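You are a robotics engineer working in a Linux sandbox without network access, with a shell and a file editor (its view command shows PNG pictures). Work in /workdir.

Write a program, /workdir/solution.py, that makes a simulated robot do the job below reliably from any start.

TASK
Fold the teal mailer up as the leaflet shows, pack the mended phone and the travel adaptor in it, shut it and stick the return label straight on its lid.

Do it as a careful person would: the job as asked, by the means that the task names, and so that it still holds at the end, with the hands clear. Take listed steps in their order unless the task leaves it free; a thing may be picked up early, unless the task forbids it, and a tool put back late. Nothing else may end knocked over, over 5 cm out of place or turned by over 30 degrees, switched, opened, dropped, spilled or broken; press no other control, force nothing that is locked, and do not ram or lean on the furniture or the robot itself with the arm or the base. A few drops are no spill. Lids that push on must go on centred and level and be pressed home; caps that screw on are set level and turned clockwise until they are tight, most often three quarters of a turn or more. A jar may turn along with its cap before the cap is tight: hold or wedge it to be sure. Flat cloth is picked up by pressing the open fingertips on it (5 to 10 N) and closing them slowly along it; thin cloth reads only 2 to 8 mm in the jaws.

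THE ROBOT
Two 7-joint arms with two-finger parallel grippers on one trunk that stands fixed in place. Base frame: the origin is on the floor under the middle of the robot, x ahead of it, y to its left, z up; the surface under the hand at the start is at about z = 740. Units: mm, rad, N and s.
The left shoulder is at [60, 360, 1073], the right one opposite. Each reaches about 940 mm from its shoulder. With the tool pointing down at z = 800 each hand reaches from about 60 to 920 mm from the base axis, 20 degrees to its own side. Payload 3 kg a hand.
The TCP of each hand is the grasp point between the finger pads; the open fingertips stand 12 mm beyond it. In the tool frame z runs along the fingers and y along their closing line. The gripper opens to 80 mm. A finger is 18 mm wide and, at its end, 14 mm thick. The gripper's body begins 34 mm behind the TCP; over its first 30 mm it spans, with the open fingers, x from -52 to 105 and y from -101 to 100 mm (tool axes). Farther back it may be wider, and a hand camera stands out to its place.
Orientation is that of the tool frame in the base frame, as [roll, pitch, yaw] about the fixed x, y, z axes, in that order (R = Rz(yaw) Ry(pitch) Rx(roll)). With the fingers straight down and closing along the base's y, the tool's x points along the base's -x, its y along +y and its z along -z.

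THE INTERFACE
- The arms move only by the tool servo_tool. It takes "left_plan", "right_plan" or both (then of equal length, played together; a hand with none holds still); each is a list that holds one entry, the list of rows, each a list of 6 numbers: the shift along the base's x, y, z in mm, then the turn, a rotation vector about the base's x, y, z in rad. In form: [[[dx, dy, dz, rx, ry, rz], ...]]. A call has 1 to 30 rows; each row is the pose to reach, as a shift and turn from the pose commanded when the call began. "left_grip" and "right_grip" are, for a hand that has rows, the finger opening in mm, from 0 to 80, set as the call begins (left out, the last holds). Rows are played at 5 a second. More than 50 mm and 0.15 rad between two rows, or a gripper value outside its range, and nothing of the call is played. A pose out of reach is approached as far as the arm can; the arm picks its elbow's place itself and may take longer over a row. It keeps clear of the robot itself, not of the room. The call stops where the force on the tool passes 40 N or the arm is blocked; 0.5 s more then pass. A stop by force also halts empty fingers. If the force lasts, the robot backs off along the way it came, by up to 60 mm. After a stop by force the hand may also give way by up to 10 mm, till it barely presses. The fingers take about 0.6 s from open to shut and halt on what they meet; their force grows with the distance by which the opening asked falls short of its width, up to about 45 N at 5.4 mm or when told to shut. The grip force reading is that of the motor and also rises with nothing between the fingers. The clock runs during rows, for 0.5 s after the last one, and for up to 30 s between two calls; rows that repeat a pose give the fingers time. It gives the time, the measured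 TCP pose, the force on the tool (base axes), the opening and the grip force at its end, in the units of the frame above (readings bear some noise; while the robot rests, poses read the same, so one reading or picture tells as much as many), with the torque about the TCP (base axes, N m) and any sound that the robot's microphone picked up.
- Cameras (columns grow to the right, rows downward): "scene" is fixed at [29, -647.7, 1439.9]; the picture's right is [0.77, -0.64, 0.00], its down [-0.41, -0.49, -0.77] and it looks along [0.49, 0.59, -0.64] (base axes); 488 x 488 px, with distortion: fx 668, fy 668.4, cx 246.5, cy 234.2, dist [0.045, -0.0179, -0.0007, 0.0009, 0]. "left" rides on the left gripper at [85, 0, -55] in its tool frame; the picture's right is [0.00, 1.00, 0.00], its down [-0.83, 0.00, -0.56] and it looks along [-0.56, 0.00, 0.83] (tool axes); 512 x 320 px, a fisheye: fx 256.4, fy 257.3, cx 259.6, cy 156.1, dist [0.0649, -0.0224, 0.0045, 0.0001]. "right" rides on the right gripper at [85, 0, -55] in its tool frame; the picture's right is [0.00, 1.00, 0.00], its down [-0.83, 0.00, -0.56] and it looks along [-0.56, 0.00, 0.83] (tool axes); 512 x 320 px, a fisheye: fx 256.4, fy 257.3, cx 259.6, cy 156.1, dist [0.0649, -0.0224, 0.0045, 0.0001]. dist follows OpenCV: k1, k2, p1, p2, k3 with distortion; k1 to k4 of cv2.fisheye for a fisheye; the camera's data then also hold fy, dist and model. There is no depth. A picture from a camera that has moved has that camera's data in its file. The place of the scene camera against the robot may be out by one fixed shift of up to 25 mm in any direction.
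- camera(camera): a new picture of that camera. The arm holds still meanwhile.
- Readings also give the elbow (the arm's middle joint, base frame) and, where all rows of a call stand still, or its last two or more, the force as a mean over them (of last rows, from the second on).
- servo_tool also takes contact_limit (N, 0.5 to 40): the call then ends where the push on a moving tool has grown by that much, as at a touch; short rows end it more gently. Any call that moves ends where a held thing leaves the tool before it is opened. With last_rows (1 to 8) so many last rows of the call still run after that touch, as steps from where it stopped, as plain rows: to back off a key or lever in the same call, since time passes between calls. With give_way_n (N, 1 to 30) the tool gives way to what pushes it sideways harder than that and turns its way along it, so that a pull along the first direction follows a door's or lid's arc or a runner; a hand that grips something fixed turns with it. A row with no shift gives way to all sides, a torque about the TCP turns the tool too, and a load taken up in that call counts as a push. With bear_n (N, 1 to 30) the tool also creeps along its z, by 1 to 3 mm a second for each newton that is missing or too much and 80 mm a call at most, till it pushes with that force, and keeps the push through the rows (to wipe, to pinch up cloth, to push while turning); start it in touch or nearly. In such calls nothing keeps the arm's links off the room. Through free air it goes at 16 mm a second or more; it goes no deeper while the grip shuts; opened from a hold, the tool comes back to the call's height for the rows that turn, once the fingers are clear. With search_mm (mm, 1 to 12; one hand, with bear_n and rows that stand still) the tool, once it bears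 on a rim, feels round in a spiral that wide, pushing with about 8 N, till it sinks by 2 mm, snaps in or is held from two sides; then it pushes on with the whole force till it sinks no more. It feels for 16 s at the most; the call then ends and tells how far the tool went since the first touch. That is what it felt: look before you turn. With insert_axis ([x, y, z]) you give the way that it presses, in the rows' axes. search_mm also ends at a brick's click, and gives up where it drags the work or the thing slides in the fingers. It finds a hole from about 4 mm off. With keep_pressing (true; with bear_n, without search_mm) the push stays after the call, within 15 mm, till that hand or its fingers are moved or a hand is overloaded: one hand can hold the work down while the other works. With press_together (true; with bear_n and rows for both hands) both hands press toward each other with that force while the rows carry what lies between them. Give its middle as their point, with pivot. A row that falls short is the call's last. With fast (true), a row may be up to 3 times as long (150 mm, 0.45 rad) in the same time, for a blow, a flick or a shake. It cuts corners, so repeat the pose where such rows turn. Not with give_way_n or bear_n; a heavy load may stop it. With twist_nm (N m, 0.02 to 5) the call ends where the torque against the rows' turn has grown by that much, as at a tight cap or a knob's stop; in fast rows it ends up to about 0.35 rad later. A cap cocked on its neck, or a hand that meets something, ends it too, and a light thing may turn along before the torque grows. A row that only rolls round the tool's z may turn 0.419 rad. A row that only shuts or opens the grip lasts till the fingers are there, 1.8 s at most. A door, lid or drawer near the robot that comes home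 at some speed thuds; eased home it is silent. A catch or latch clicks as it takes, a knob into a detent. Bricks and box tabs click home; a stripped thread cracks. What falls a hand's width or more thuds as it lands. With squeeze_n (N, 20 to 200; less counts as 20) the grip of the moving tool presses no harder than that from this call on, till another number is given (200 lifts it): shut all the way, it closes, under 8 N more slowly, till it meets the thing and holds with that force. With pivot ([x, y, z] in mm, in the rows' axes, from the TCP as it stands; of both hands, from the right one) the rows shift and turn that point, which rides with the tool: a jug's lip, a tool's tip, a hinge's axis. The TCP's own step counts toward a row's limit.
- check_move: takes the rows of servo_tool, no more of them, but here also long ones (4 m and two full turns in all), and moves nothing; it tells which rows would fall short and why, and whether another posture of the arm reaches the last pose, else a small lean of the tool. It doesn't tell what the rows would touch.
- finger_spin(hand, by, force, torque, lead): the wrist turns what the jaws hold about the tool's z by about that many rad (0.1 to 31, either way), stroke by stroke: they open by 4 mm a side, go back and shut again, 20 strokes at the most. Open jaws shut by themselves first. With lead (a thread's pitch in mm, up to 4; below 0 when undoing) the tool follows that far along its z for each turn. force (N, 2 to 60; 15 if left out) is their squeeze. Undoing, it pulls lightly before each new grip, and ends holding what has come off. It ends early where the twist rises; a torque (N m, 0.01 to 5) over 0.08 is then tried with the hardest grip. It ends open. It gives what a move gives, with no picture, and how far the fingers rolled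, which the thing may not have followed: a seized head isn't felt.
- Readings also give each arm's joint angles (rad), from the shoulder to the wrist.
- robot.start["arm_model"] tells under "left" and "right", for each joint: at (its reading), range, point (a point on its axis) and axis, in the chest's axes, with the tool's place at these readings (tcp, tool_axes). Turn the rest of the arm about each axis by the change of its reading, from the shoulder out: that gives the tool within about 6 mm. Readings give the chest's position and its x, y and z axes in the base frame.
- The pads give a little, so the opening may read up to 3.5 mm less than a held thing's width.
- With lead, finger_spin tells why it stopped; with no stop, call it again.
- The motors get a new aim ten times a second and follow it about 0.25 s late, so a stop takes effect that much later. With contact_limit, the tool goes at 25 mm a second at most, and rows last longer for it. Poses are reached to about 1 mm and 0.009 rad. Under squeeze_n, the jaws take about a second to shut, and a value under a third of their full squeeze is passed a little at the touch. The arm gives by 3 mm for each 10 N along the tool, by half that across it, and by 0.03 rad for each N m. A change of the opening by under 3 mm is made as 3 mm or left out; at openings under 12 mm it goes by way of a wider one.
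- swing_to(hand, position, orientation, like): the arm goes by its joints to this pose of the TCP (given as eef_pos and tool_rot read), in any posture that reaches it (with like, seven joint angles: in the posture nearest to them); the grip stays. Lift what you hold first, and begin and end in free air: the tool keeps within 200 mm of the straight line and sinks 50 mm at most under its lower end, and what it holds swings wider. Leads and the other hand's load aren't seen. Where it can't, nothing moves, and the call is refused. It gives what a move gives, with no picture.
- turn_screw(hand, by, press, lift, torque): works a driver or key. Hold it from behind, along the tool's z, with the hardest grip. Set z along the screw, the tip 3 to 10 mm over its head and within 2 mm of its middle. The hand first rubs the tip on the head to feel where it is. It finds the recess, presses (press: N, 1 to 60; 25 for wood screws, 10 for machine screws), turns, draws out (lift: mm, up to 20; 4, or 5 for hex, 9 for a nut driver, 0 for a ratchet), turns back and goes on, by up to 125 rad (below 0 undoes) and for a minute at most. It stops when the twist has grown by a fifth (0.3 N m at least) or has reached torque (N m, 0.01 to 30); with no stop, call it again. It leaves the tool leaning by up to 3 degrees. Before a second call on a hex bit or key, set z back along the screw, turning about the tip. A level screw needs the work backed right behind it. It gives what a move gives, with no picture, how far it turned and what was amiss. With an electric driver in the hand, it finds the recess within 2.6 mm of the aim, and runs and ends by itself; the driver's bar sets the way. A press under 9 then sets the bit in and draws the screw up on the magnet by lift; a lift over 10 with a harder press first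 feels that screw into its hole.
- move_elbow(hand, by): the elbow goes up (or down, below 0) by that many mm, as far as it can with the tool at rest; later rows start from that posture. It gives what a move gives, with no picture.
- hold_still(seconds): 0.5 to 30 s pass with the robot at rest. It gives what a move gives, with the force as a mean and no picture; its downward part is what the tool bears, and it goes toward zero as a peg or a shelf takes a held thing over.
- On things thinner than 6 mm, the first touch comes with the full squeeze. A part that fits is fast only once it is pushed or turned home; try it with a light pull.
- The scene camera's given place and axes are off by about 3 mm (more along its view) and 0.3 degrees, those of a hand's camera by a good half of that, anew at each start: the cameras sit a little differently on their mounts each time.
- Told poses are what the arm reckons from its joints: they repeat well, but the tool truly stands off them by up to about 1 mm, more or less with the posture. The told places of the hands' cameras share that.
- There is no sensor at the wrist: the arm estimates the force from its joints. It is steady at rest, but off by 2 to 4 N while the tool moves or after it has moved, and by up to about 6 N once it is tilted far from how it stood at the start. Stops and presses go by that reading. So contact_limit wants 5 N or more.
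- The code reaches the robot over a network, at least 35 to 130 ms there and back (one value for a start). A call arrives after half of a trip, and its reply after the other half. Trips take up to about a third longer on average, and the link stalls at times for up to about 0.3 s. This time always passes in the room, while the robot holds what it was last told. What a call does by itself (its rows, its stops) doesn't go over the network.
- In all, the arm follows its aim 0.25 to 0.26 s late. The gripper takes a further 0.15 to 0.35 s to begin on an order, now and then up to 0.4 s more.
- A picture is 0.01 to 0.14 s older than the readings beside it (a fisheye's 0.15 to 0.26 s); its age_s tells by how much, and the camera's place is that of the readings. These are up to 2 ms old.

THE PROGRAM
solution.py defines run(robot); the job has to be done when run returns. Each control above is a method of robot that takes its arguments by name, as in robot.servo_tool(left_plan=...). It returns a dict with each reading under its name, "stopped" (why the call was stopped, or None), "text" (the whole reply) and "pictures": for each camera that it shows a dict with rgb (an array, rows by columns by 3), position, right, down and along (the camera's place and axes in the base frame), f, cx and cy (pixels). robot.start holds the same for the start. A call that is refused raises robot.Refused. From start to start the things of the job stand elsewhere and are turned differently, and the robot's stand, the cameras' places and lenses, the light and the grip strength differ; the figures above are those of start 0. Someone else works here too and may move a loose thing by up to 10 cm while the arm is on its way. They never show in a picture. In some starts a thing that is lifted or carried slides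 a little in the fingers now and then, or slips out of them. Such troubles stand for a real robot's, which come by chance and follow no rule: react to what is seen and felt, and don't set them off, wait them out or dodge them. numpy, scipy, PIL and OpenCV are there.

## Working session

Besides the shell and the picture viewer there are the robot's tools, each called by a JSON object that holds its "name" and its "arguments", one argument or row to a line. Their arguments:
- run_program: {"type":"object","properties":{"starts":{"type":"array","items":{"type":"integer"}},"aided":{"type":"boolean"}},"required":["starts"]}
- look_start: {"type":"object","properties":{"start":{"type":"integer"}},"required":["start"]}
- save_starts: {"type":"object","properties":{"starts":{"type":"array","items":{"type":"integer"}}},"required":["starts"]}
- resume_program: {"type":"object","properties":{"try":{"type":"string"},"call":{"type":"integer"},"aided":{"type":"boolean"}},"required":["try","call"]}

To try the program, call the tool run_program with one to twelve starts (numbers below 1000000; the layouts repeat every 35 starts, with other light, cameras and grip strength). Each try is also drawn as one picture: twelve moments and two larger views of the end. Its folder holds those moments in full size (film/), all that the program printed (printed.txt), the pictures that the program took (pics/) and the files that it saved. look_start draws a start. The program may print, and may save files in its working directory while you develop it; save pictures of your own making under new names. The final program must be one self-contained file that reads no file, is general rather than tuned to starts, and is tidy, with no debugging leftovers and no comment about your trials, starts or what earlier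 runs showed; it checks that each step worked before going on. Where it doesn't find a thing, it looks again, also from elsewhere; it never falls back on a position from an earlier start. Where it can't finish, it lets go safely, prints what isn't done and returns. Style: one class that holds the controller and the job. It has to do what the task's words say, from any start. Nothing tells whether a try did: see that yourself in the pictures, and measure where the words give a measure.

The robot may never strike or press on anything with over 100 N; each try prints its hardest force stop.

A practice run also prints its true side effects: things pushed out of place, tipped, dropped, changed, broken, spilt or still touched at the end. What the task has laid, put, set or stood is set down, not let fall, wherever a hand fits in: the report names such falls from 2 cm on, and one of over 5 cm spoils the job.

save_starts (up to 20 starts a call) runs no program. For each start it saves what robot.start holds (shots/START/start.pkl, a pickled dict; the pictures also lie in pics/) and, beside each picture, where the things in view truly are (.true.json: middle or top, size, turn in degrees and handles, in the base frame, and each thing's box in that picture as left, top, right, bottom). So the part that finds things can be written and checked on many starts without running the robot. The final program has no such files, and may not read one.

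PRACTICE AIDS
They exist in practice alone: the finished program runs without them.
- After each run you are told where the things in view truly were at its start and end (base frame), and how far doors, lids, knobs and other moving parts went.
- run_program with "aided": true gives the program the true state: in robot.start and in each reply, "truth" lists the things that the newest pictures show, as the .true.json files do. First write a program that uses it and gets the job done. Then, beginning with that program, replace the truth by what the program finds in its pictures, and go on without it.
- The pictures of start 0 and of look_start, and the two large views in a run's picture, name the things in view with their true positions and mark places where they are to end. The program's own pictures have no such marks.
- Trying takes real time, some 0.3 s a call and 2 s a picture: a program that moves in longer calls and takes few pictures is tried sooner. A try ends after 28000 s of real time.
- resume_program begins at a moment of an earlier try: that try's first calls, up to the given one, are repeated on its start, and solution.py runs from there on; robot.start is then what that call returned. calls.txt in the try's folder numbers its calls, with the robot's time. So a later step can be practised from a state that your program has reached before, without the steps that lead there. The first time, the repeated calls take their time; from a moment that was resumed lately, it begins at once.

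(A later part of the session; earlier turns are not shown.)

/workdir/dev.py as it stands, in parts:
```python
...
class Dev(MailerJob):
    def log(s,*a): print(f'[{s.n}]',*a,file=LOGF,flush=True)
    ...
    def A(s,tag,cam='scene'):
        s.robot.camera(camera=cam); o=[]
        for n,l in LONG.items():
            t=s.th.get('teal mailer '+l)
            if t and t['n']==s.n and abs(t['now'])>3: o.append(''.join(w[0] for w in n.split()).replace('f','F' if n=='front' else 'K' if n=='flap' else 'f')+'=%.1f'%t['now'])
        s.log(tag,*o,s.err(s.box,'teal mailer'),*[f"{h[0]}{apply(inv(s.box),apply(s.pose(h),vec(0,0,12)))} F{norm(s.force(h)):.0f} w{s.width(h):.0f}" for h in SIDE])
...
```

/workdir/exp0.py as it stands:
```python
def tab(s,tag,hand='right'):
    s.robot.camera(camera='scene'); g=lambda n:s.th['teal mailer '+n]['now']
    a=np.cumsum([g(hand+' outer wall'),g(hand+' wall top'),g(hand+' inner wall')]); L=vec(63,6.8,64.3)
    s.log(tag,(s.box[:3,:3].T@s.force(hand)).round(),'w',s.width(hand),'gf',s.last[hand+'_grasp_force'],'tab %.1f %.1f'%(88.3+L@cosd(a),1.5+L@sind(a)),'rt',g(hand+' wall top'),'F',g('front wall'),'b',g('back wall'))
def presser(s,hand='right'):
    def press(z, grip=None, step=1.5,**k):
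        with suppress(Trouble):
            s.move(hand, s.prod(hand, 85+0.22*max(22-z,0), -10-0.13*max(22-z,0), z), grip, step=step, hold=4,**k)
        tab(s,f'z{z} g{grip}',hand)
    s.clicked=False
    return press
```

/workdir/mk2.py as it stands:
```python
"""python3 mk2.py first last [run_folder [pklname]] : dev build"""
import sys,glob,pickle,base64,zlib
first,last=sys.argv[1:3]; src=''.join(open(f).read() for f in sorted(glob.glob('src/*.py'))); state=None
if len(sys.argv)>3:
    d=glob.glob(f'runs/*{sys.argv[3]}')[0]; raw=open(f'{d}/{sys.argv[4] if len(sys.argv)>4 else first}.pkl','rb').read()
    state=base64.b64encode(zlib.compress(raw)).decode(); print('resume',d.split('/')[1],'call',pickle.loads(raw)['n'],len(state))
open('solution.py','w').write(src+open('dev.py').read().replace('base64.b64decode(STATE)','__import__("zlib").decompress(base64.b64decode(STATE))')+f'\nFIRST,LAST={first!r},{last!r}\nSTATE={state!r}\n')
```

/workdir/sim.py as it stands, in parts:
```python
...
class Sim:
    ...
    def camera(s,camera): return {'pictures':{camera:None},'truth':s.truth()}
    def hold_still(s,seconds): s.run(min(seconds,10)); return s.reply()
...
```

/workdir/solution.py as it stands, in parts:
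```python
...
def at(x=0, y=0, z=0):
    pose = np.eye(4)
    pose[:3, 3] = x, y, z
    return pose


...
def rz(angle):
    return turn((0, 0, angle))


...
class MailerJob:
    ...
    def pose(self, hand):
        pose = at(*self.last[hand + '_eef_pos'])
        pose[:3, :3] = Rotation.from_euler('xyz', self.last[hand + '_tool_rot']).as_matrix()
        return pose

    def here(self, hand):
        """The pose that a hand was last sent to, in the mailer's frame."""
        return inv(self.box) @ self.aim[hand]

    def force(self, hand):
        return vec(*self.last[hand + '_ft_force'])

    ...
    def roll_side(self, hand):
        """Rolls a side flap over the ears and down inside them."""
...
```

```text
truly, at the end (base frame, mm): teal mailer middle [618.0, 189.0, 741.0], turned -101.0 degrees; mended phone middle [741.0, 471.0, 748.0], turned 90.0 degrees; teal mailer inside top [622.0, 189.0, 743.0], turned -101.0 degrees; travel adaptor middle [791.0, 577.0, 751.0], turned 180.0 degrees; return label middle [719.0, -178.0, 815.0], turned -65.0 degrees; teal mailer left front ear middle [568.0, 295.0, 773.0], turned to 67.0 degrees (shut 90.0, open 0.0); teal mailer tuck flap middle [732.0, 167.0, 921.0], turned to 0.1 degrees (shut 90.0, open 0.0); teal mailer left lid wing middle [725.0, 271.0, 848.0], turned to -0.2 degrees (shut 90.0, open 0.0); teal mailer front wall middle [540.0, 204.0, 755.0], turned to 25.8 degrees (shut 90.0, open 0.0); teal mailer lid middle [706.0, 172.0, 848.0], turned to -0.8 degrees (shut 90.0, open 0.0); teal mailer left back ear middle [675.0, 268.0, 777.0], turned to 82.1 degrees (shut 90.0, open 0.0); teal mailer right inner wall middle [599.0, 91.0, 811.0], turned to 43.5 degrees (shut 90.0, open 0.0); teal mailer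 right front ear middle [533.0, 113.0, 774.0], turned to 74.0 degrees (shut 90.0, open 0.0); teal mailer left outer wall middle [641.0, 307.0, 742.0], turned to 0.0 degrees (shut 90.0, open 0.0); teal mailer left wall top middle [648.0, 341.0, 742.0], turned to 0.6 degrees (shut 90.0, open 0.0); teal mailer back wall middle [679.0, 178.0, 771.0], turned to 70.7 degrees (shut 90.0, open 0.0)
truly, parts that move: teal mailer right back ear turns from 90 (shut) to 0 (open) degrees: 0 at the start, -0.1 to 144 on the way, 83.8 at the end; teal mailer right inner wall turns from 90 (shut) to 0 (open) degrees: -0 at the start, -0 to 91.1 on the way, 43.5 at the end; teal mailer right wall top turns from 90 (shut) to 0 (open) degrees: -0 at the start, -0 to 99.1 on the way, 57.8 at the end; teal mailer right lid wing turns from 90 (shut) to 0 (open) degrees: 0 at the start, -13.5 to 0.2 on the way, -1.3 at the end; teal mailer right outer wall turns from 90 (shut) to 0 (open) degrees: -0 at the start, -0.2 to 90.4 on the way, 49.9 at the end; teal mailer back wall turns from 90 (shut) to 0 (open) degrees: -0 at the start, -0.1 to 134.3 on the way, 70.7 at the end; teal mailer lid turns from 90 (shut) to 0 (open) degrees: -0 at the start, -1.4 to 0.5 on the way, -0.8 at the end; teal mailer right front ear turns from 90 (shut) to 0 (open) degrees: -0 at the start, -0.7 to 136.6 on the way, 74 at the end
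Trouble while trying to lock the right wall: the right hand has missed the card
Trouble while trying to lock the right wall: the right hand has missed the card
Trouble while trying to lock the right wall: the left hand has missed the card
Not done: lock the right wall, lock the left wall, open the lid wide, pack the phone, pack the adaptor, fold the left wing, fold the right wing, tuck the flap in, press the lid home, stick the label on

start 7020: the program ran to its end; ended at 1202 s after 766 calls; force stops 2, the hardest at 57 N; side effects: none; picture: runs/160_start7020/film.png
truly, at the start (base frame, mm): teal mailer middle [614.0, -105.0, 741.0], turned 64.0 degrees; mended phone middle [601.0, 264.0, 748.0], turned -87.0 degrees; teal mailer inside top [611.0, -103.0, 743.0], turned 64.0 degrees; travel adaptor middle [528.0, 462.0, 751.0], turned 14.0 degrees; return label middle [699.0, -368.0, 815.0], turned -69.0 degrees; teal mailer left back ear middle [494.0, -165.0, 741.0], turned to 0.0 degrees (shut 90.0, open 0.0); teal mailer right lid wing middle [511.0, 58.0, 741.0], turned to 0.0 degrees (shut 90.0, open 0.0); teal mailer left wall top middle [546.0, -243.0, 741.0], turned to -0.0 degrees (shut 90.0, open 0.0); teal mailer left outer wall middle [561.0, -212.0, 741.0], turned to -0.0 degrees (shut 90.0, open 0.0); teal mailer left inner wall middle [531.0, -274.0, 741.0], turned to -0.0 degrees (shut 90.0, open 0.0); teal mailer left lid wing middle [423.0, -122.0, 741.0], turned to 0.0 degrees (shut 90.0, open 0.0); teal mailer right back ear middle [589.0, 28.0, 741.0], turned to 0.0 degrees (shut 90.0, open 0.0); teal mailer back wall middle [540.0, -68.0, 741.0], turned to -0.0 degrees (shut 90.0, open 0.0); teal mailer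 left front ear middle [640.0, -237.0, 741.0], turned to -0.0 degrees (shut 90.0, open 0.0); teal mailer lid middle [467.0, -32.0, 741.0], turned to -0.0 degrees (shut 90.0, open 0.0); teal mailer right inner wall middle [698.0, 65.0, 741.0], turned to -0.0 degrees (shut 90.0, open 0.0)
truly, at the end (base frame, mm): teal mailer middle [531.0, 77.0, 741.0], turned -92.0 degrees; return label middle [529.0, 58.0, 804.0], turned -91.0 degrees; teal mailer left wall top middle [533.0, 162.0, 805.0], turned to 89.7 degrees (shut 90.0, open 0.0); teal mailer left outer wall middle [533.0, 165.0, 773.0], turned to 89.6 degrees (shut 90.0, open 0.0); teal mailer left lid wing middle [534.0, 153.0, 779.0], turned to 90.9 degrees (shut 90.0, open 0.0); teal mailer left inner wall middle [533.0, 158.0, 774.0], turned to 89.6 degrees (shut 90.0, open 0.0); label feeder middle [746.0, -349.0, 777.0], turned -69.0 degrees; teal mailer right wall top middle [529.0, -8.0, 805.0], turned to 89.5 degrees (shut 90.0, open 0.0); teal mailer lid middle [531.0, 77.0, 802.0], turned to 91.5 degrees (shut 90.0, open 0.0); teal mailer right outer wall middle [529.0, -12.0, 773.0], turned to 89.6 degrees (shut 90.0, open 0.0); teal mailer right inner wall middle [529.0, -5.0, 774.0], turned to 89.9 degrees (shut 90.0, open 0.0); teal mailer right lid wing middle [530.0, 0.0, 779.0], turned to 89.8 degrees (shut 90.0, open 0.0); teal mailer back wall middle [582.0, 75.0, 773.0], turned to 91.2 degrees (shut 90.0, open 0.0); teal mailer front wall middle [479.0, 78.0, 773.0], turned to 89.2 degrees (shut 90.0, open 0.0); teal mailer tuck flap middle [482.0, 78.0, 772.0], turned to 88.1 degrees (shut 90.0, open 0.0); laptop disk middle [618.0, -575.0, 797.0], turned 0.0 degrees
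truly, parts that move: teal mailer left back ear turns from 90 (shut) to 0 (open) degrees: 0 at the start, 0 to 143.1 on the way, 89.5 at the end; teal mailer right lid wing turns from 90 (shut) to 0 (open) degrees: 0 at the start, -13.9 to 172 on the way, 89.8 at the end; teal mailer left wall top turns from 90 (shut) to 0 (open) degrees: -0 at the start, -0 to 99.5 on the way, 89.7 at the end; teal mailer left outer wall turns from 90 (shut) to 0 (open) degrees: -0 at the start, -0 to 90.4 on the way, 89.6 at the end; teal mailer left inner wall turns from 90 (shut) to 0 (open) degrees: -0 at the start, -0 to 110.2 on the way, 89.6 at the end; teal mailer left lid wing turns from 90 (shut) to 0 (open) degrees: 0 at the start, -14.4 to 172 on the way, 90.9 at the end; teal mailer right back ear turns from 90 (shut) to 0 (open) degrees: 0 at the start, -1.1 to 142.3 on the way, 89.5 at the end; teal mailer back wall turns from 90 (shut) to 0 (open) degrees: -0 at the start, -1.6 to 137.6 on the way, 91.2 at the end
The mailer is folded, packed, shut and labelled.

start 7022: the program ran to its end; ended at 1152 s after 778 calls; force stops 1, the hardest at 52 N; side effects: none; picture: runs/160_start7022/film.png
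truly, at the start (base frame, mm): teal mailer middle [492.0, -27.0, 741.0], turned -78.0 degrees; mended phone middle [698.0, 176.0, 748.0], turned -167.0 degrees; teal mailer inside top [496.0, -26.0, 743.0], turned -78.0 degrees; travel adaptor middle [561.0, 293.0, 751.0], turned 45.0 degrees; return label middle [519.0, -379.0, 815.0], turned -78.0 degrees; label feeder middle [569.0, -369.0, 777.0], turned -78.0 degrees; teal mailer right inner wall middle [531.0, -212.0, 741.0], turned to -0.0 degrees (shut 90.0, open 0.0); teal mailer right wall top middle [524.0, -178.0, 741.0], turned to -0.0 degrees (shut 90.0, open 0.0); teal mailer right outer wall middle [517.0, -144.0, 741.0], turned to -0.0 degrees (shut 90.0, open 0.0); teal mailer right front ear middle [435.0, -149.0, 741.0], turned to -0.0 degrees (shut 90.0, open 0.0); teal mailer right back ear middle [594.0, -115.0, 741.0], turned to 0.0 degrees (shut 90.0, open 0.0); teal mailer left back ear middle [550.0, 95.0, 741.0], turned to 0.0 degrees (shut 90.0, open 0.0); teal mailer left lid wing middle [633.0, 105.0, 741.0], turned to 0.0 degrees (shut 90.0, open 0.0); teal mailer left inner wall middle [454.0, 158.0, 741.0], turned to -0.0 degrees (shut 90.0, open 0.0); teal mailer left wall top middle [461.0, 125.0, 741.0], turned to -0.0 degrees (shut 90.0, open 0.0); teal mailer left outer wall middle [468.0, 91.0, 741.0], turned to -0.0 degrees (shut 90.0, open 0.0)
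truly, at the end (base frame, mm): teal mailer middle [528.0, 73.0, 741.0], turned -92.0 degrees; return label middle [528.0, 52.0, 804.0], turned -92.0 degrees; label feeder middle [569.0, -369.0, 777.0], turned -78.0 degrees; teal mailer left wall top middle [530.0, 158.0, 804.0], turned to 90.6 degrees (shut 90.0, open 0.0); teal mailer left outer wall middle [530.0, 162.0, 773.0], turned to 89.6 degrees (shut 90.0, open 0.0); teal mailer left lid wing middle [532.0, 150.0, 779.0], turned to 91.0 degrees (shut 90.0, open 0.0); teal mailer left inner wall middle [530.0, 155.0, 774.0], turned to 88.7 degrees (shut 90.0, open 0.0); teal mailer left front ear middle [501.0, 159.0, 772.0], turned to 89.4 degrees (shut 90.0, open 0.0); teal mailer right wall top middle [525.0, -12.0, 805.0], turned to 89.8 degrees (shut 90.0, open 0.0); teal mailer lid middle [528.0, 73.0, 802.0], turned to 91.5 degrees (shut 90.0, open 0.0); teal mailer right outer wall middle [525.0, -15.0, 773.0], turned to 89.6 degrees (shut 90.0, open 0.0); teal mailer right inner wall middle [526.0, -8.0, 774.0], turned to 89.6 degrees (shut 90.0, open 0.0); teal mailer right lid wing middle [527.0, -4.0, 779.0], turned to 89.9 degrees (shut 90.0, open 0.0); teal mailer back wall middle [579.0, 72.0, 773.0], turned to 91.2 degrees (shut 90.0, open 0.0); teal mailer front wall middle [476.0, 75.0, 773.0], turned to 89.2 degrees (shut 90.0, open 0.0); teal mailer tuck flap middle [479.0, 75.0, 772.0], turned to 88.1 degrees (shut 90.0, open 0.0)
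truly, parts that move: teal mailer right inner wall turns from 90 (shut) to 0 (open) degrees: -0 at the start, -0.1 to 111.5 on the way, 89.6 at the end; teal mailer right wall top turns from 90 (shut) to 0 (open) degrees: -0 at the start, -0.2 to 90.1 on the way, 89.8 at the end; teal mailer right outer wall turns from 90 (shut) to 0 (open) degrees: -0 at the start, -1.3 to 90.4 on the way, 89.6 at the end; teal mailer right front ear turns from 90 (shut) to 0 (open) degrees: -0 at the start, -0.1 to 135.7 on the way, 89.4 at the end; teal mailer right back ear turns from 90 (shut) to 0 (open) degrees: 0 at the start, -0.4 to 142.2 on the way, 89.5 at the end; teal mailer left back ear turns from 90 (shut) to 0 (open) degrees: 0 at the start, 0 to 145 on the way, 89.5 at the end; teal mailer left lid wing turns from 90 (shut) to 0 (open) degrees: 0 at the start, -14.1 to 172 on the way, 91 at the end; teal mailer left inner wall turns from 90 (shut) to 0 (open) degrees: -0 at the start, -0 to 110.6 on the way, 88.7 at the end
The mailer is folded, packed, shut and labelled.

start 7025: the program ran to its end; ended at 1193 s after 780 calls; force stops 0; side effects: none; picture: runs/160_start7025/film.png
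truly, at the start (base frame, mm): teal mailer middle [507.0, -31.0, 741.0], turned -74.0 degrees; mended phone middle [646.0, 291.0, 748.0], turned -143.0 degrees; teal mailer inside top [511.0, -30.0, 743.0], turned -74.0 degrees; travel adaptor middle [551.0, 406.0, 751.0], turned -168.0 degrees; return label middle [646.0, -243.0, 815.0], turned -84.0 degrees; label feeder middle [696.0, -238.0, 777.0], turned -84.0 degrees; teal mailer left inner wall middle [454.0, 150.0, 741.0], turned to -0.0 degrees (shut 90.0, open 0.0); teal mailer left wall top middle [464.0, 118.0, 741.0], turned to -0.0 degrees (shut 90.0, open 0.0); teal mailer right inner wall middle [560.0, -212.0, 741.0], turned to -0.0 degrees (shut 90.0, open 0.0); teal mailer left back ear middle [555.0, 95.0, 741.0], turned to 0.0 degrees (shut 90.0, open 0.0); teal mailer right back ear middle [616.0, -111.0, 741.0], turned to 0.0 degrees (shut 90.0, open 0.0); teal mailer right wall top middle [550.0, -179.0, 741.0], turned to -0.0 degrees (shut 90.0, open 0.0); teal mailer left lid wing middle [637.0, 111.0, 741.0], turned to 0.0 degrees (shut 90.0, open 0.0); teal mailer left outer wall middle [474.0, 84.0, 741.0], turned to -0.0 degrees (shut 90.0, open 0.0); teal mailer right outer wall middle [541.0, -146.0, 741.0], turned to -0.0 degrees (shut 90.0, open 0.0); teal mailer right lid wing middle [693.0, -81.0, 741.0], turned to 0.0 degrees (shut 90.0, open 0.0)
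truly, at the end (base frame, mm): teal mailer middle [528.0, 75.0, 741.0], turned -91.0 degrees; return label middle [527.0, 56.0, 804.0], turned -90.0 degrees; teal mailer left wall top middle [529.0, 160.0, 805.0], turned to 89.9 degrees (shut 90.0, open 0.0); label feeder middle [696.0, -238.0, 777.0], turned -84.0 degrees; teal mailer left outer wall middle [529.0, 164.0, 773.0], turned to 89.6 degrees (shut 90.0, open 0.0); teal mailer left lid wing middle [531.0, 152.0, 779.0], turned to 91.1 degrees (shut 90.0, open 0.0); teal mailer left inner wall middle [529.0, 157.0, 774.0], turned to 89.5 degrees (shut 90.0, open 0.0); teal mailer left front ear middle [500.0, 161.0, 772.0], turned to 89.4 degrees (shut 90.0, open 0.0); teal mailer right wall top middle [526.0, -10.0, 805.0], turned to 89.5 degrees (shut 90.0, open 0.0); teal mailer lid middle [528.0, 75.0, 802.0], turned to 91.5 degrees (shut 90.0, open 0.0); teal mailer right outer wall middle [526.0, -13.0, 773.0], turned to 89.6 degrees (shut 90.0, open 0.0); teal mailer right inner wall middle [526.0, -6.0, 774.0], turned to 89.8 degrees (shut 90.0, open 0.0); teal mailer right lid wing middle [528.0, -2.0, 779.0], turned to 90.1 degrees (shut 90.0, open 0.0); teal mailer back wall middle [579.0, 74.0, 773.0], turned to 91.2 degrees (shut 90.0, open 0.0); teal mailer tuck flap middle [479.0, 76.0, 772.0], turned to 88.1 degrees (shut 90.0, open 0.0); teal mailer front wall middle [476.0, 76.0, 773.0], turned to 89.2 degrees (shut 90.0, open 0.0)
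truly, parts that move: teal mailer left inner wall turns from 90 (shut) to 0 (open) degrees: -0 at the start, -0 to 110 on the way, 89.5 at the end; teal mailer left wall top turns from 90 (shut) to 0 (open) degrees: -0 at the start, -0 to 99.4 on the way, 89.9 at the end; teal mailer right inner wall turns from 90 (shut) to 0 (open) degrees: -0 at the start, -0.1 to 111.1 on the way, 89.8 at the end; teal mailer left back ear turns from 90 (shut) to 0 (open) degrees: 0 at the start, 0 to 144.1 on the way, 89.5 at the end; teal mailer right back ear turns from 90 (shut) to 0 (open) degrees: 0 at the start, -1.6 to 143.9 on the way, 89.5 at the end; teal mailer right wall top turns from 90 (shut) to 0 (open) degrees: -0 at the start, -0.1 to 93.3 on the way, 89.5 at the end; teal mailer left lid wing turns from 90 (shut) to 0 (open) degrees: 0 at the start, -13.6 to 172 on the way, 91.1 at the end; teal mailer left outer wall turns from 90 (shut) to 0 (open) degrees: -0 at the start, -0 to 90.4 on the way, 89.6 at the end
The mailer is folded, packed, shut and labelled.

start 7026: the program ran to its end; ended at 1244 s after 795 calls; force stops 2, the hardest at 52 N; side effects: none; picture: runs/160_start7026/film.png
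truly, at the start (base frame, mm): teal mailer middle [601.0, 114.0, 741.0], turned 171.0 degrees; mended phone middle [662.0, 372.0, 748.0], turned -154.0 degrees; teal mailer inside top [600.0, 110.0, 743.0], turned 171.0 degrees; travel adaptor middle [539.0, 376.0, 751.0], turned -165.0 degrees; return label middle [538.0, -380.0, 815.0], turned -90.0 degrees; teal mailer tuck flap middle [563.0, -125.0, 741.0], turned to -0.0 degrees (shut 90.0, open 0.0); teal mailer left lid wing middle [674.0, -64.0, 741.0], turned to 0.0 degrees (shut 90.0, open 0.0); label feeder middle [589.0, -380.0, 777.0], turned -90.0 degrees; teal mailer lid middle [575.0, -49.0, 741.0], turned to -0.0 degrees (shut 90.0, open 0.0); teal mailer right front ear middle [508.0, 211.0, 741.0], turned to -0.0 degrees (shut 90.0, open 0.0); teal mailer front wall middle [614.0, 196.0, 741.0], turned to 0.0 degrees (shut 90.0, open 0.0); teal mailer left back ear middle [694.0, 16.0, 741.0], turned to 0.0 degrees (shut 90.0, open 0.0); teal mailer back wall middle [588.0, 32.0, 741.0], turned to -0.0 degrees (shut 90.0, open 0.0); teal mailer right lid wing middle [476.0, -33.0, 741.0], turned to 0.0 degrees (shut 90.0, open 0.0); mailer leaflet middle [932.0, -40.0, 873.0], turned -90.0 degrees; teal mailer right outer wall middle [483.0, 133.0, 741.0], turned to -0.0 degrees (shut 90.0, open 0.0)
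truly, at the end (base frame, mm): teal mailer middle [530.0, 76.0, 741.0], turned -91.0 degrees; return label middle [530.0, 58.0, 804.0], turned -90.0 degrees; label feeder middle [588.0, -380.0, 777.0], turned -90.0 degrees; teal mailer left wall top middle [532.0, 162.0, 804.0], turned to 91.0 degrees (shut 90.0, open 0.0); teal mailer left outer wall middle [532.0, 165.0, 773.0], turned to 89.6 degrees (shut 90.0, open 0.0); teal mailer left lid wing middle [533.0, 153.0, 779.0], turned to 92.0 degrees (shut 90.0, open 0.0); teal mailer left inner wall middle [532.0, 158.0, 774.0], turned to 88.3 degrees (shut 90.0, open 0.0); teal mailer left front ear middle [502.0, 162.0, 772.0], turned to 89.4 degrees (shut 90.0, open 0.0); teal mailer right wall top middle [527.0, -9.0, 805.0], turned to 90.0 degrees (shut 90.0, open 0.0); teal mailer lid middle [530.0, 76.0, 802.0], turned to 91.5 degrees (shut 90.0, open 0.0); teal mailer right outer wall middle [527.0, -12.0, 773.0], turned to 89.6 degrees (shut 90.0, open 0.0); teal mailer right inner wall middle [528.0, -5.0, 774.0], turned to 89.4 degrees (shut 90.0, open 0.0); teal mailer right lid wing middle [529.0, -1.0, 779.0], turned to 89.9 degrees (shut 90.0, open 0.0); teal mailer back wall middle [580.0, 75.0, 773.0], turned to 91.2 degrees (shut 90.0, open 0.0); teal mailer front wall middle [478.0, 78.0, 773.0], turned to 89.3 degrees (shut 90.0, open 0.0); teal mailer tuck flap middle [481.0, 78.0, 772.0], turned to 88.1 degrees (shut 90.0, open 0.0)
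truly, parts that move: teal mailer tuck flap turns from 90 (shut) to 0 (open) degrees: -0 at the start, -0 to 120.8 on the way, 88.1 at the end; teal mailer left lid wing turns from 90 (shut) to 0 (open) degrees: 0 at the start, -14.3 to 172 on the way, 92 at the end; teal mailer lid turns from 90 (shut) to 0 (open) degrees: -0 at the start, -65.9 to 91.5 on the way, 91.5 at the end; teal mailer right front ear turns from 90 (shut) to 0 (open) degrees: -0 at the start, -0 to 137.2 on the way, 89.4 at the end; teal mailer front wall turns from 90 (shut) to 0 (open) degrees: 0 at the start, -2.1 to 123.5 on the way, 89.3 at the end; teal mailer left back ear turns from 90 (shut) to 0 (open) degrees: 0 at the start, 0 to 141.9 on the way, 89.5 at the end; teal mailer back wall turns from 90 (shut) to 0 (open) degrees: -0 at the start, -0 to 137.8 on the way, 91.2 at the end; teal mailer right lid wing turns from 90 (shut) to 0 (open) degrees: 0 at the start, -14.4 to 172 on the way, 89.9 at the end
The mailer is folded, packed, shut and labelled.

start 7033: the program ran to its end; ended at 1172 s after 728 calls; force stops 1, the hardest at 57 N; side effects: none; picture: runs/160_start7033/film.png
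truly, at the start (base frame, mm): teal mailer middle [545.0, 33.0, 741.0], turned -99.0 degrees; mended phone middle [655.0, 378.0, 748.0], turned 86.0 degrees; teal mailer inside top [549.0, 32.0, 743.0], turned -99.0 degrees; travel adaptor middle [495.0, 517.0, 751.0], turned 148.0 degrees; return label middle [546.0, -275.0, 815.0], turned -81.0 degrees; label feeder middle [596.0, -267.0, 777.0], turned -81.0 degrees; teal mailer right wall top middle [521.0, -120.0, 741.0], turned to -0.0 degrees (shut 90.0, open 0.0); teal mailer right inner wall middle [516.0, -154.0, 741.0], turned to -0.0 degrees (shut 90.0, open 0.0); teal mailer right outer wall middle [526.0, -86.0, 741.0], turned to -0.0 degrees (shut 90.0, open 0.0); teal mailer right back ear middle [609.0, -86.0, 741.0], turned to 0.0 degrees (shut 90.0, open 0.0); teal mailer right front ear middle [448.0, -61.0, 741.0], turned to -0.0 degrees (shut 90.0, open 0.0); teal mailer right lid wing middle [692.0, -92.0, 741.0], turned to 0.0 degrees (shut 90.0, open 0.0); teal mailer back wall middle [627.0, 20.0, 741.0], turned to -0.0 degrees (shut 90.0, open 0.0); teal mailer lid middle [707.0, 7.0, 741.0], turned to -0.0 degrees (shut 90.0, open 0.0); teal mailer front wall middle [463.0, 46.0, 741.0], turned to 0.0 degrees (shut 90.0, open 0.0); teal mailer left inner wall middle [574.0, 219.0, 741.0], turned to -0.0 degrees (shut 90.0, open 0.0)
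truly, at the end (base frame, mm): teal mailer middle [531.0, 70.0, 741.0], turned -90.0 degrees; return label middle [531.0, 52.0, 804.0], turned -88.0 degrees; label feeder middle [595.0, -267.0, 777.0], turned -81.0 degrees; teal mailer left wall top middle [532.0, 155.0, 804.0], turned to 91.1 degrees (shut 90.0, open 0.0); teal mailer left outer wall middle [532.0, 159.0, 773.0], turned to 89.6 degrees (shut 90.0, open 0.0); teal mailer left lid wing middle [533.0, 146.0, 779.0], turned to 91.5 degrees (shut 90.0, open 0.0); teal mailer left inner wall middle [532.0, 152.0, 774.0], turned to 88.2 degrees (shut 90.0, open 0.0); teal mailer right wall top middle [531.0, -15.0, 805.0], turned to 89.4 degrees (shut 90.0, open 0.0); teal mailer lid middle [532.0, 70.0, 802.0], turned to 91.5 degrees (shut 90.0, open 0.0); laptop disk middle [568.0, -525.0, 797.0], turned 0.0 degrees; teal mailer right outer wall middle [531.0, -18.0, 773.0], turned to 89.6 degrees (shut 90.0, open 0.0); teal mailer right inner wall middle [531.0, -11.0, 774.0], turned to 90.0 degrees (shut 90.0, open 0.0); teal mailer right lid wing middle [533.0, -7.0, 779.0], turned to 90.8 degrees (shut 90.0, open 0.0); teal mailer back wall middle [582.0, 70.0, 773.0], turned to 91.2 degrees (shut 90.0, open 0.0); teal mailer front wall middle [480.0, 70.0, 773.0], turned to 89.2 degrees (shut 90.0, open 0.0); teal mailer tuck flap middle [483.0, 70.0, 772.0], turned to 88.1 degrees (shut 90.0, open 0.0)
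truly, parts that move: teal mailer right wall top turns from 90 (shut) to 0 (open) degrees: -0 at the start, -0 to 89.8 on the way, 89.4 at the end; teal mailer right inner wall turns from 90 (shut) to 0 (open) degrees: -0 at the start, -0 to 112.1 on the way, 90 at the end; teal mailer right outer wall turns from 90 (shut) to 0 (open) degrees: -0 at the start, -1.6 to 90.4 on the way, 89.6 at the end; teal mailer right back ear turns from 90 (shut) to 0 (open) degrees: 0 at the start, -1.4 to 143.6 on the way, 89.5 at the end; teal mailer right front ear turns from 90 (shut) to 0 (open) degrees: -0 at the start, -0 to 137.4 on the way, 89.4 at the end; teal mailer right lid wing turns from 90 (shut) to 0 (open) degrees: 0 at the start, -14.1 to 172 on the way, 90.8 at the end; teal mailer back wall turns from 90 (shut) to 0 (open) degrees: -0 at the start, -0.2 to 137.8 on the way, 91.2 at the end; teal mailer lid turns from 90 (shut) to 0 (open) degrees: -0 at the start, -65.7 to 91.5 on the way, 91.5 at the end
The mailer is folded, packed, shut and labelled.

start 7008: the program ran to its end; ended at 1257 s after 777 calls; force stops 1, the hardest at 59 N; side effects: none; picture: runs/160_start7008/film.png
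truly, at the start (base frame, mm): teal mailer middle [571.0, -22.0, 741.0], turned -53.0 degrees; mended phone middle [704.0, 385.0, 748.0], turned 152.0 degrees; teal mailer inside top [574.0, -19.0, 743.0], turned -53.0 degrees; travel adaptor middle [498.0, 217.0, 751.0], turned -85.0 degrees; return label middle [687.0, -243.0, 815.0], turned -118.0 degrees; label feeder middle [732.0, -267.0, 777.0], turned -118.0 degrees; teal mailer right inner wall middle [683.0, -173.0, 741.0], turned to -0.0 degrees (shut 90.0, open 0.0); teal mailer right front ear middle [569.0, -157.0, 741.0], turned to -0.0 degrees (shut 90.0, open 0.0); teal mailer right wall top middle [663.0, -146.0, 741.0], turned to -0.0 degrees (shut 90.0, open 0.0); teal mailer right outer wall middle [642.0, -118.0, 741.0], turned to -0.0 degrees (shut 90.0, open 0.0); teal mailer left inner wall middle [458.0, 130.0, 741.0], turned to -0.0 degrees (shut 90.0, open 0.0); teal mailer left wall top middle [479.0, 103.0, 741.0], turned to -0.0 degrees (shut 90.0, open 0.0); teal mailer right back ear middle [700.0, -60.0, 741.0], turned to 0.0 degrees (shut 90.0, open 0.0); teal mailer front wall middle [504.0, -71.0, 741.0], turned to 0.0 degrees (shut 90.0, open 0.0); teal mailer left outer wall middle [499.0, 75.0, 741.0], turned to -0.0 degrees (shut 90.0, open 0.0); teal mailer left back ear middle [572.0, 113.0, 741.0], turned to 0.0 degrees (shut 90.0, open 0.0)
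truly, at the end (base frame, mm): teal mailer middle [530.0, 76.0, 741.0], turned -92.0 degrees; return label middle [529.0, 56.0, 804.0], turned -91.0 degrees; teal mailer left wall top middle [533.0, 162.0, 805.0], turned to 89.4 degrees (shut 90.0, open 0.0); teal mailer left outer wall middle [533.0, 165.0, 773.0], turned to 89.6 degrees (shut 90.0, open 0.0); teal mailer left lid wing middle [534.0, 153.0, 779.0], turned to 90.4 degrees (shut 90.0, open 0.0); teal mailer left inner wall middle [533.0, 158.0, 774.0], turned to 90.0 degrees (shut 90.0, open 0.0); teal mailer left front ear middle [503.0, 162.0, 772.0], turned to 89.4 degrees (shut 90.0, open 0.0); label feeder middle [732.0, -267.0, 777.0], turned -118.0 degrees; teal mailer right wall top middle [528.0, -9.0, 805.0], turned to 89.8 degrees (shut 90.0, open 0.0); teal mailer lid middle [531.0, 76.0, 802.0], turned to 91.5 degrees (shut 90.0, open 0.0); teal mailer right outer wall middle [528.0, -12.0, 773.0], turned to 89.6 degrees (shut 90.0, open 0.0); teal mailer right inner wall middle [528.0, -5.0, 774.0], turned to 89.5 degrees (shut 90.0, open 0.0); teal mailer right lid wing middle [530.0, 0.0, 779.0], turned to 91.2 degrees (shut 90.0, open 0.0); teal mailer back wall middle [581.0, 75.0, 773.0], turned to 91.2 degrees (shut 90.0, open 0.0); teal mailer front wall middle [478.0, 78.0, 773.0], turned to 89.2 degrees (shut 90.0, open 0.0); teal mailer tuck flap middle [481.0, 78.0, 772.0], turned to 88.1 degrees (shut 90.0, open 0.0)
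truly, parts that move: teal mailer right inner wall turns from 90 (shut) to 0 (open) degrees: -0 at the start, -0 to 110.2 on the way, 89.5 at the end; teal mailer right front ear turns from 90 (shut) to 0 (open) degrees: -0 at the start, -0 to 137.6 on the way, 89.4 at the end; teal mailer right wall top turns from 90 (shut) to 0 (open) degrees: -0 at the start, -0 to 98.7 on the way, 89.8 at the end; teal mailer right outer wall turns from 90 (shut) to 0 (open) degrees: -0 at the start, -1.7 to 90.4 on the way, 89.6 at the end; teal mailer left inner wall turns from 90 (shut) to 0 (open) degrees: -0 at the start, -0 to 109.8 on the way, 90 at the end; teal mailer left wall top turns from 90 (shut) to 0 (open) degrees: -0 at the start, -0 to 99.4 on the way, 89.4 at the end; teal mailer right back ear turns from 90 (shut) to 0 (open) degrees: 0 at the start, -1.3 to 142.6 on the way, 89.5 at the end; teal mailer front wall turns from 90 (shut) to 0 (open) degrees: 0 at the start, -2.3 to 123.8 on the way, 89.2 at the end
The mailer is folded, packed, shut and labelled.
```

View /workdir/runs/160_start7016/film.png

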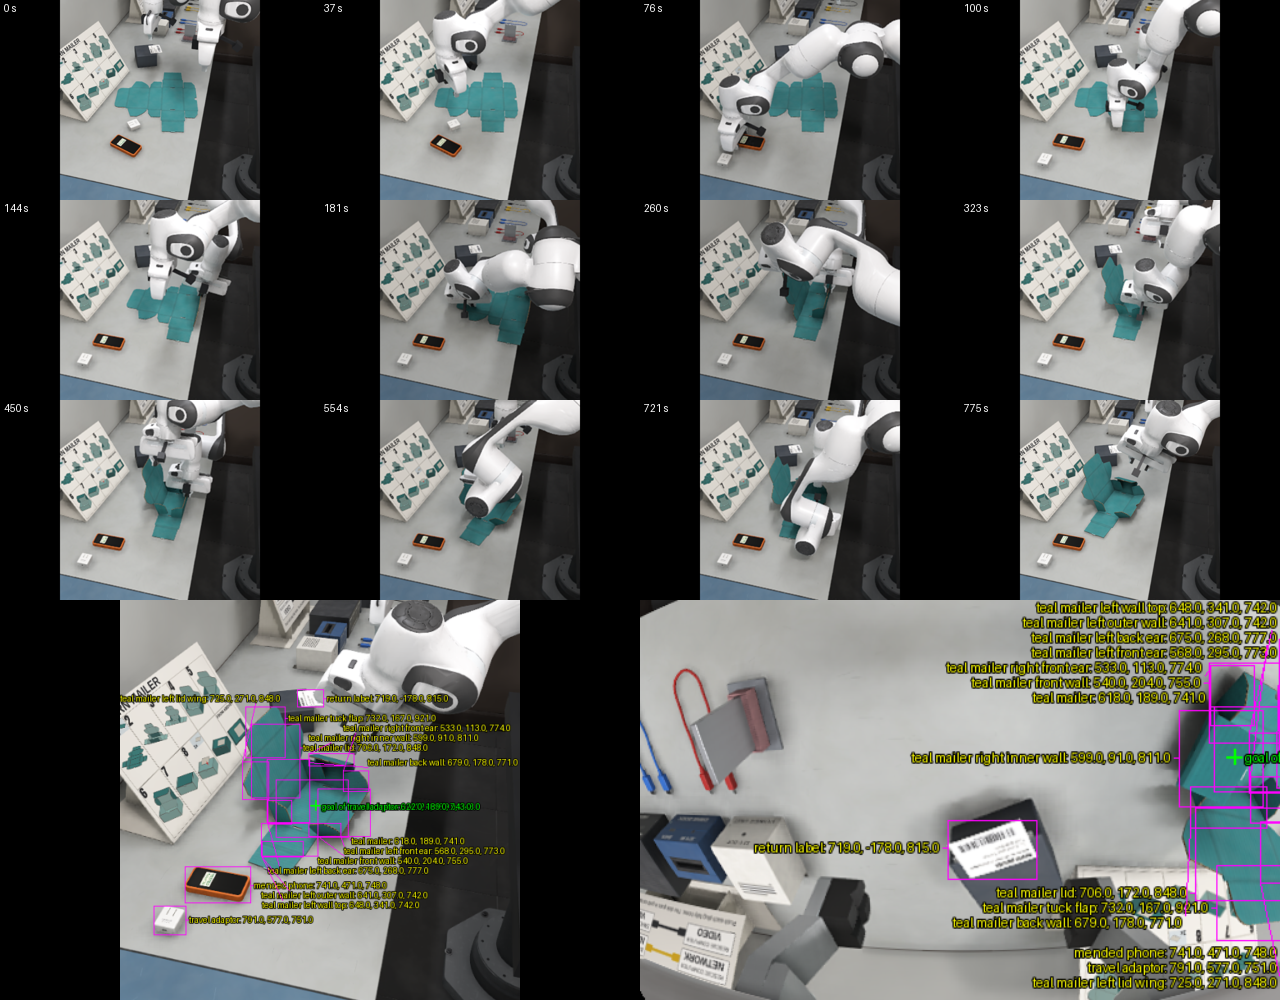

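View /workdir/runs/160_start7033/film.png

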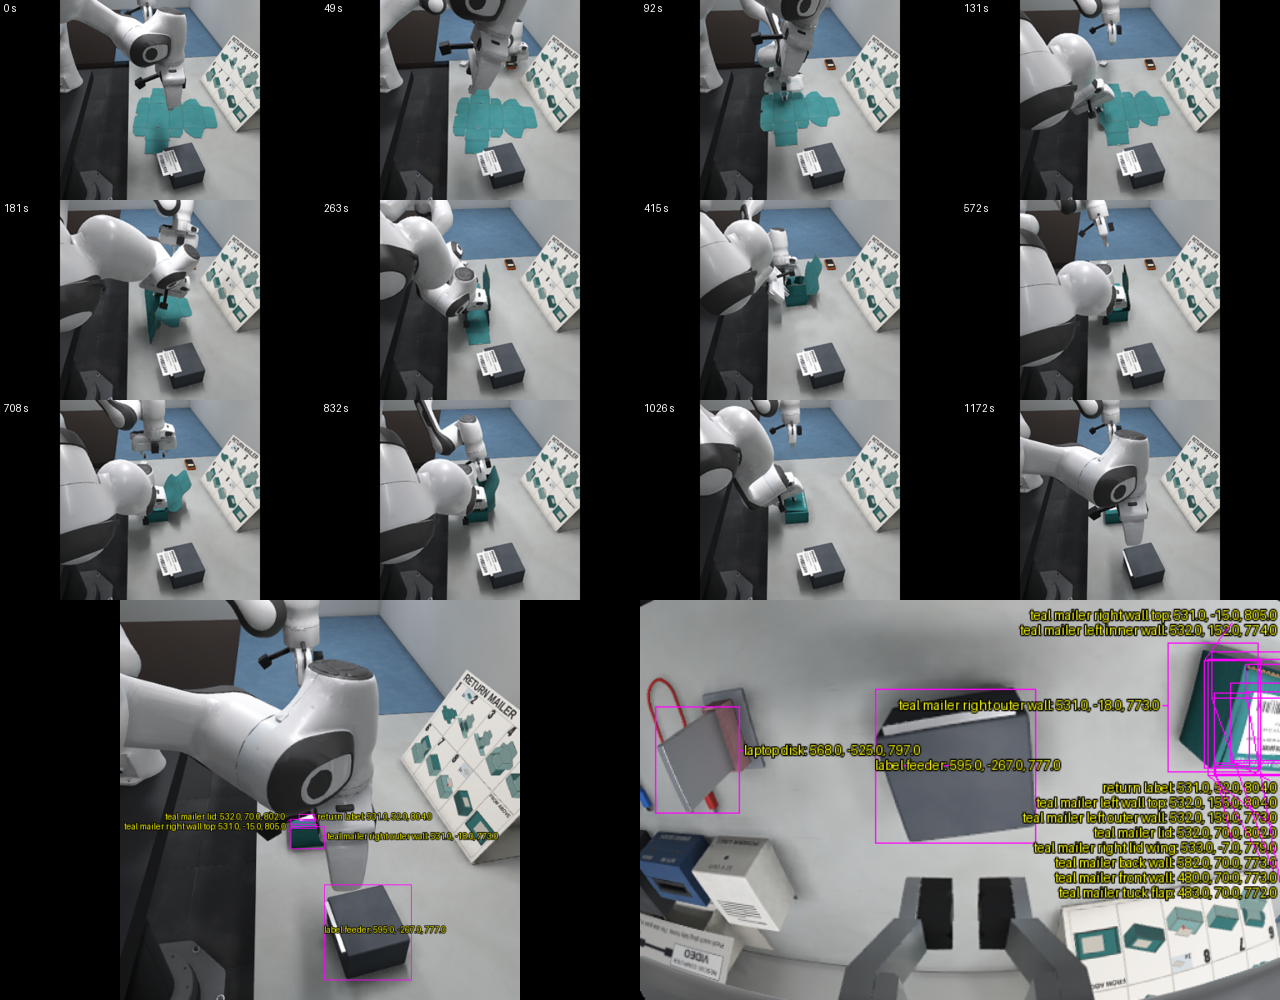

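```bash
cd /workdir && cmp solution.py final_v2.py && echo same; grep -n camera runs/160_start7016/calls.txt | tail -12 | cut -d: -f2 | tr '\n' ';'; grep -nE "open\(|pickle|truth|import os" solution.py
```

```text
same
188 300.4 s camera;209 326.6 s camera;243 396.6 s camera;259 424.8 s camera;278 448.6 s camera;298 482.0 s camera;344 564.0 s camera;350 570.0 s camera;378 611.3 s camera;398 644.7 s camera;456 743.7 s camera;462 750.0 s camera;
```

```bash
cd /workdir && sed -n 298,330p runs/160_start7016/calls.txt | tr '\n' ';'; cat > exp.py <<'E'
def experiment(s):
    s.chest = at(*s.last['chest position']) if 'chest position' in s.last else s.chest
    if 'right_eef_pos' not in s.last: s.last=s.robot.hold_still(seconds=0.5)
    s.robot.camera(camera='right'); t=s.th['teal mailer']; s.box=at(*t['centre'][:2],740)@rz(t['yaw']); s.clamp_height=s.pose('left')[2,3]
    s.A('begin','right'); mv=s.move
    def move(hand,path,grip=None,**k):
        try: mv(hand,path,grip,**k)
        finally:
            if hand=='right' and s.here(hand)[2,3]<100: s.A('m','right'); s.log('   F',(s.box[:3,:3].T@s.force(hand)).round())
    s.move=move
    try: s.roll_side('right')
    except Trouble as e: s.log(e)
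    del s.move
E
python3 mk2.py experiment experiment 158_start4217 roll_right && cat exp0.py exp.py >> solution.py
```

```text
298 482.0 s camera;299 482.9 s check_move;300 484.3 s servo_tool;301 487.4 s swing_to;302 487.6 s check_move;303 489.8 s servo_tool;304 492.7 s servo_tool;305 494.7 s servo_tool;306 498.2 s servo_tool;307 499.4 s servo_tool;308 503.5 s servo_tool;309 506.7 s servo_tool;310 509.2 s servo_tool;311 511.2 s servo_tool;312 512.6 s servo_tool;313 514.7 s servo_tool;314 517.4 s servo_tool;315 518.9 s servo_tool;316 520.9 s servo_tool;317 523.0 s servo_tool;318 524.1 s servo_tool;319 526.1 s servo_tool;320 527.8 s servo_tool;321 528.8 s servo_tool;322 530.9 s servo_tool;323 532.9 s servo_tool;324 534.0 s servo_tool;325 536.0 s servo_tool;326 537.9 s servo_tool;327 539.0 s servo_tool;328 541.0 s servo_tool;329 542.7 s servo_tool;330 544.5 s servo_tool;resume 158_start4217 call 370 198820
```

{"name": "resume_program", "arguments": {
  "try": "160_start7016",
  "call": 298,
  "aided": true
}}

```text
start 7016: the program ran to its end; ended at 546 s after 58 calls; force stops 0; side effects: ret box front is still touched; ret box left front ear is still touched; ret box left back ear is still touched; ret box right inner is still touched; ret box right roll is still touched; picture: runs/161_start7016/film.png
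truly, at the start (base frame, mm): teal mailer middle [552.0, 136.0, 741.0], turned -78.0 degrees; mended phone middle [670.0, 473.0, 748.0], turned 72.0 degrees; teal mailer inside top [556.0, 137.0, 743.0], turned -78.0 degrees; travel adaptor middle [674.0, 359.0, 751.0], turned -48.0 degrees; return label middle [719.0, -178.0, 815.0], turned -65.0 degrees; teal mailer right back ear middle [654.0, 47.0, 741.0], turned to 0.0 degrees (shut 90.0, open 0.0); label feeder middle [765.0, -156.0, 777.0], turned -65.0 degrees; teal mailer right inner wall middle [590.0, -49.0, 741.0], turned to -0.0 degrees (shut 90.0, open 0.0); teal mailer right wall top middle [584.0, -16.0, 741.0], turned to -0.0 degrees (shut 90.0, open 0.0); teal mailer right lid wing middle [733.0, 72.0, 741.0], turned to 0.0 degrees (shut 90.0, open 0.0); teal mailer right outer wall middle [576.0, 19.0, 741.0], turned to -0.0 degrees (shut 90.0, open 0.0); teal mailer back wall middle [633.0, 153.0, 741.0], turned to -0.0 degrees (shut 90.0, open 0.0); teal mailer lid middle [713.0, 170.0, 741.0], turned to -0.0 degrees (shut 90.0, open 0.0); teal mailer right front ear middle [494.0, 14.0, 741.0], turned to -0.0 degrees (shut 90.0, open 0.0); teal mailer tuck flap middle [789.0, 186.0, 741.0], turned to -0.0 degrees (shut 90.0, open 0.0); teal mailer left front ear middle [450.0, 225.0, 741.0], turned to -0.0 degrees (shut 90.0, open 0.0)
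truly, at the end (base frame, mm): teal mailer middle [536.0, 171.0, 741.0], turned -93.0 degrees; mended phone middle [741.0, 471.0, 748.0], turned 90.0 degrees; teal mailer inside top [540.0, 171.0, 743.0], turned -93.0 degrees; travel adaptor middle [791.0, 577.0, 751.0], turned 180.0 degrees; return label middle [719.0, -178.0, 815.0], turned -65.0 degrees; teal mailer right inner wall middle [532.0, 97.0, 776.0], turned to 83.5 degrees (shut 90.0, open 0.0); teal mailer right outer wall middle [531.0, 82.0, 773.0], turned to 89.0 degrees (shut 90.0, open 0.0); teal mailer right front ear middle [503.0, 87.0, 771.0], turned to 89.4 degrees (shut 90.0, open 0.0); teal mailer left front ear middle [512.0, 263.0, 771.0], turned to 76.0 degrees (shut 90.0, open 0.0); teal mailer right wall top middle [531.0, 85.0, 805.0], turned to 80.9 degrees (shut 90.0, open 0.0); teal mailer right back ear middle [560.0, 84.0, 771.0], turned to 89.4 degrees (shut 90.0, open 0.0); teal mailer left back ear middle [569.0, 260.0, 771.0], turned to 76.4 degrees (shut 90.0, open 0.0); teal mailer left outer wall middle [542.0, 291.0, 742.0], turned to 0.7 degrees (shut 90.0, open 0.0); teal mailer left wall top middle [544.0, 326.0, 742.0], turned to -0.0 degrees (shut 90.0, open 0.0); teal mailer front wall middle [485.0, 174.0, 773.0], turned to 91.2 degrees (shut 90.0, open 0.0); teal mailer left lid wing middle [591.0, 268.0, 854.0], turned to -0.5 degrees (shut 90.0, open 0.0)
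truly, parts that move: teal mailer right back ear turns from 90 (shut) to 0 (open) degrees: 0 at the start, -0.1 to 144 on the way, 89.4 at the end; teal mailer right inner wall turns from 90 (shut) to 0 (open) degrees: -0 at the start, -0 to 87.6 on the way, 83.5 at the end; teal mailer right wall top turns from 90 (shut) to 0 (open) degrees: -0 at the start, -0 to 99.1 on the way, 80.9 at the end; teal mailer right lid wing turns from 90 (shut) to 0 (open) degrees: 0 at the start, -13.5 to 0.2 on the way, -1.4 at the end; teal mailer right outer wall turns from 90 (shut) to 0 (open) degrees: -0 at the start, -0.2 to 90.4 on the way, 89 at the end; teal mailer back wall turns from 90 (shut) to 0 (open) degrees: -0 at the start, -0.1 to 134.3 on the way, 90.8 at the end; teal mailer lid turns from 90 (shut) to 0 (open) degrees: -0 at the start, -1.4 to 0.5 on the way, -1.1 at the end; teal mailer right front ear turns from 90 (shut) to 0 (open) degrees: -0 at the start, -0.7 to 136.6 on the way, 89.4 at the end
The mailer is folded, packed, shut and labelled.
```

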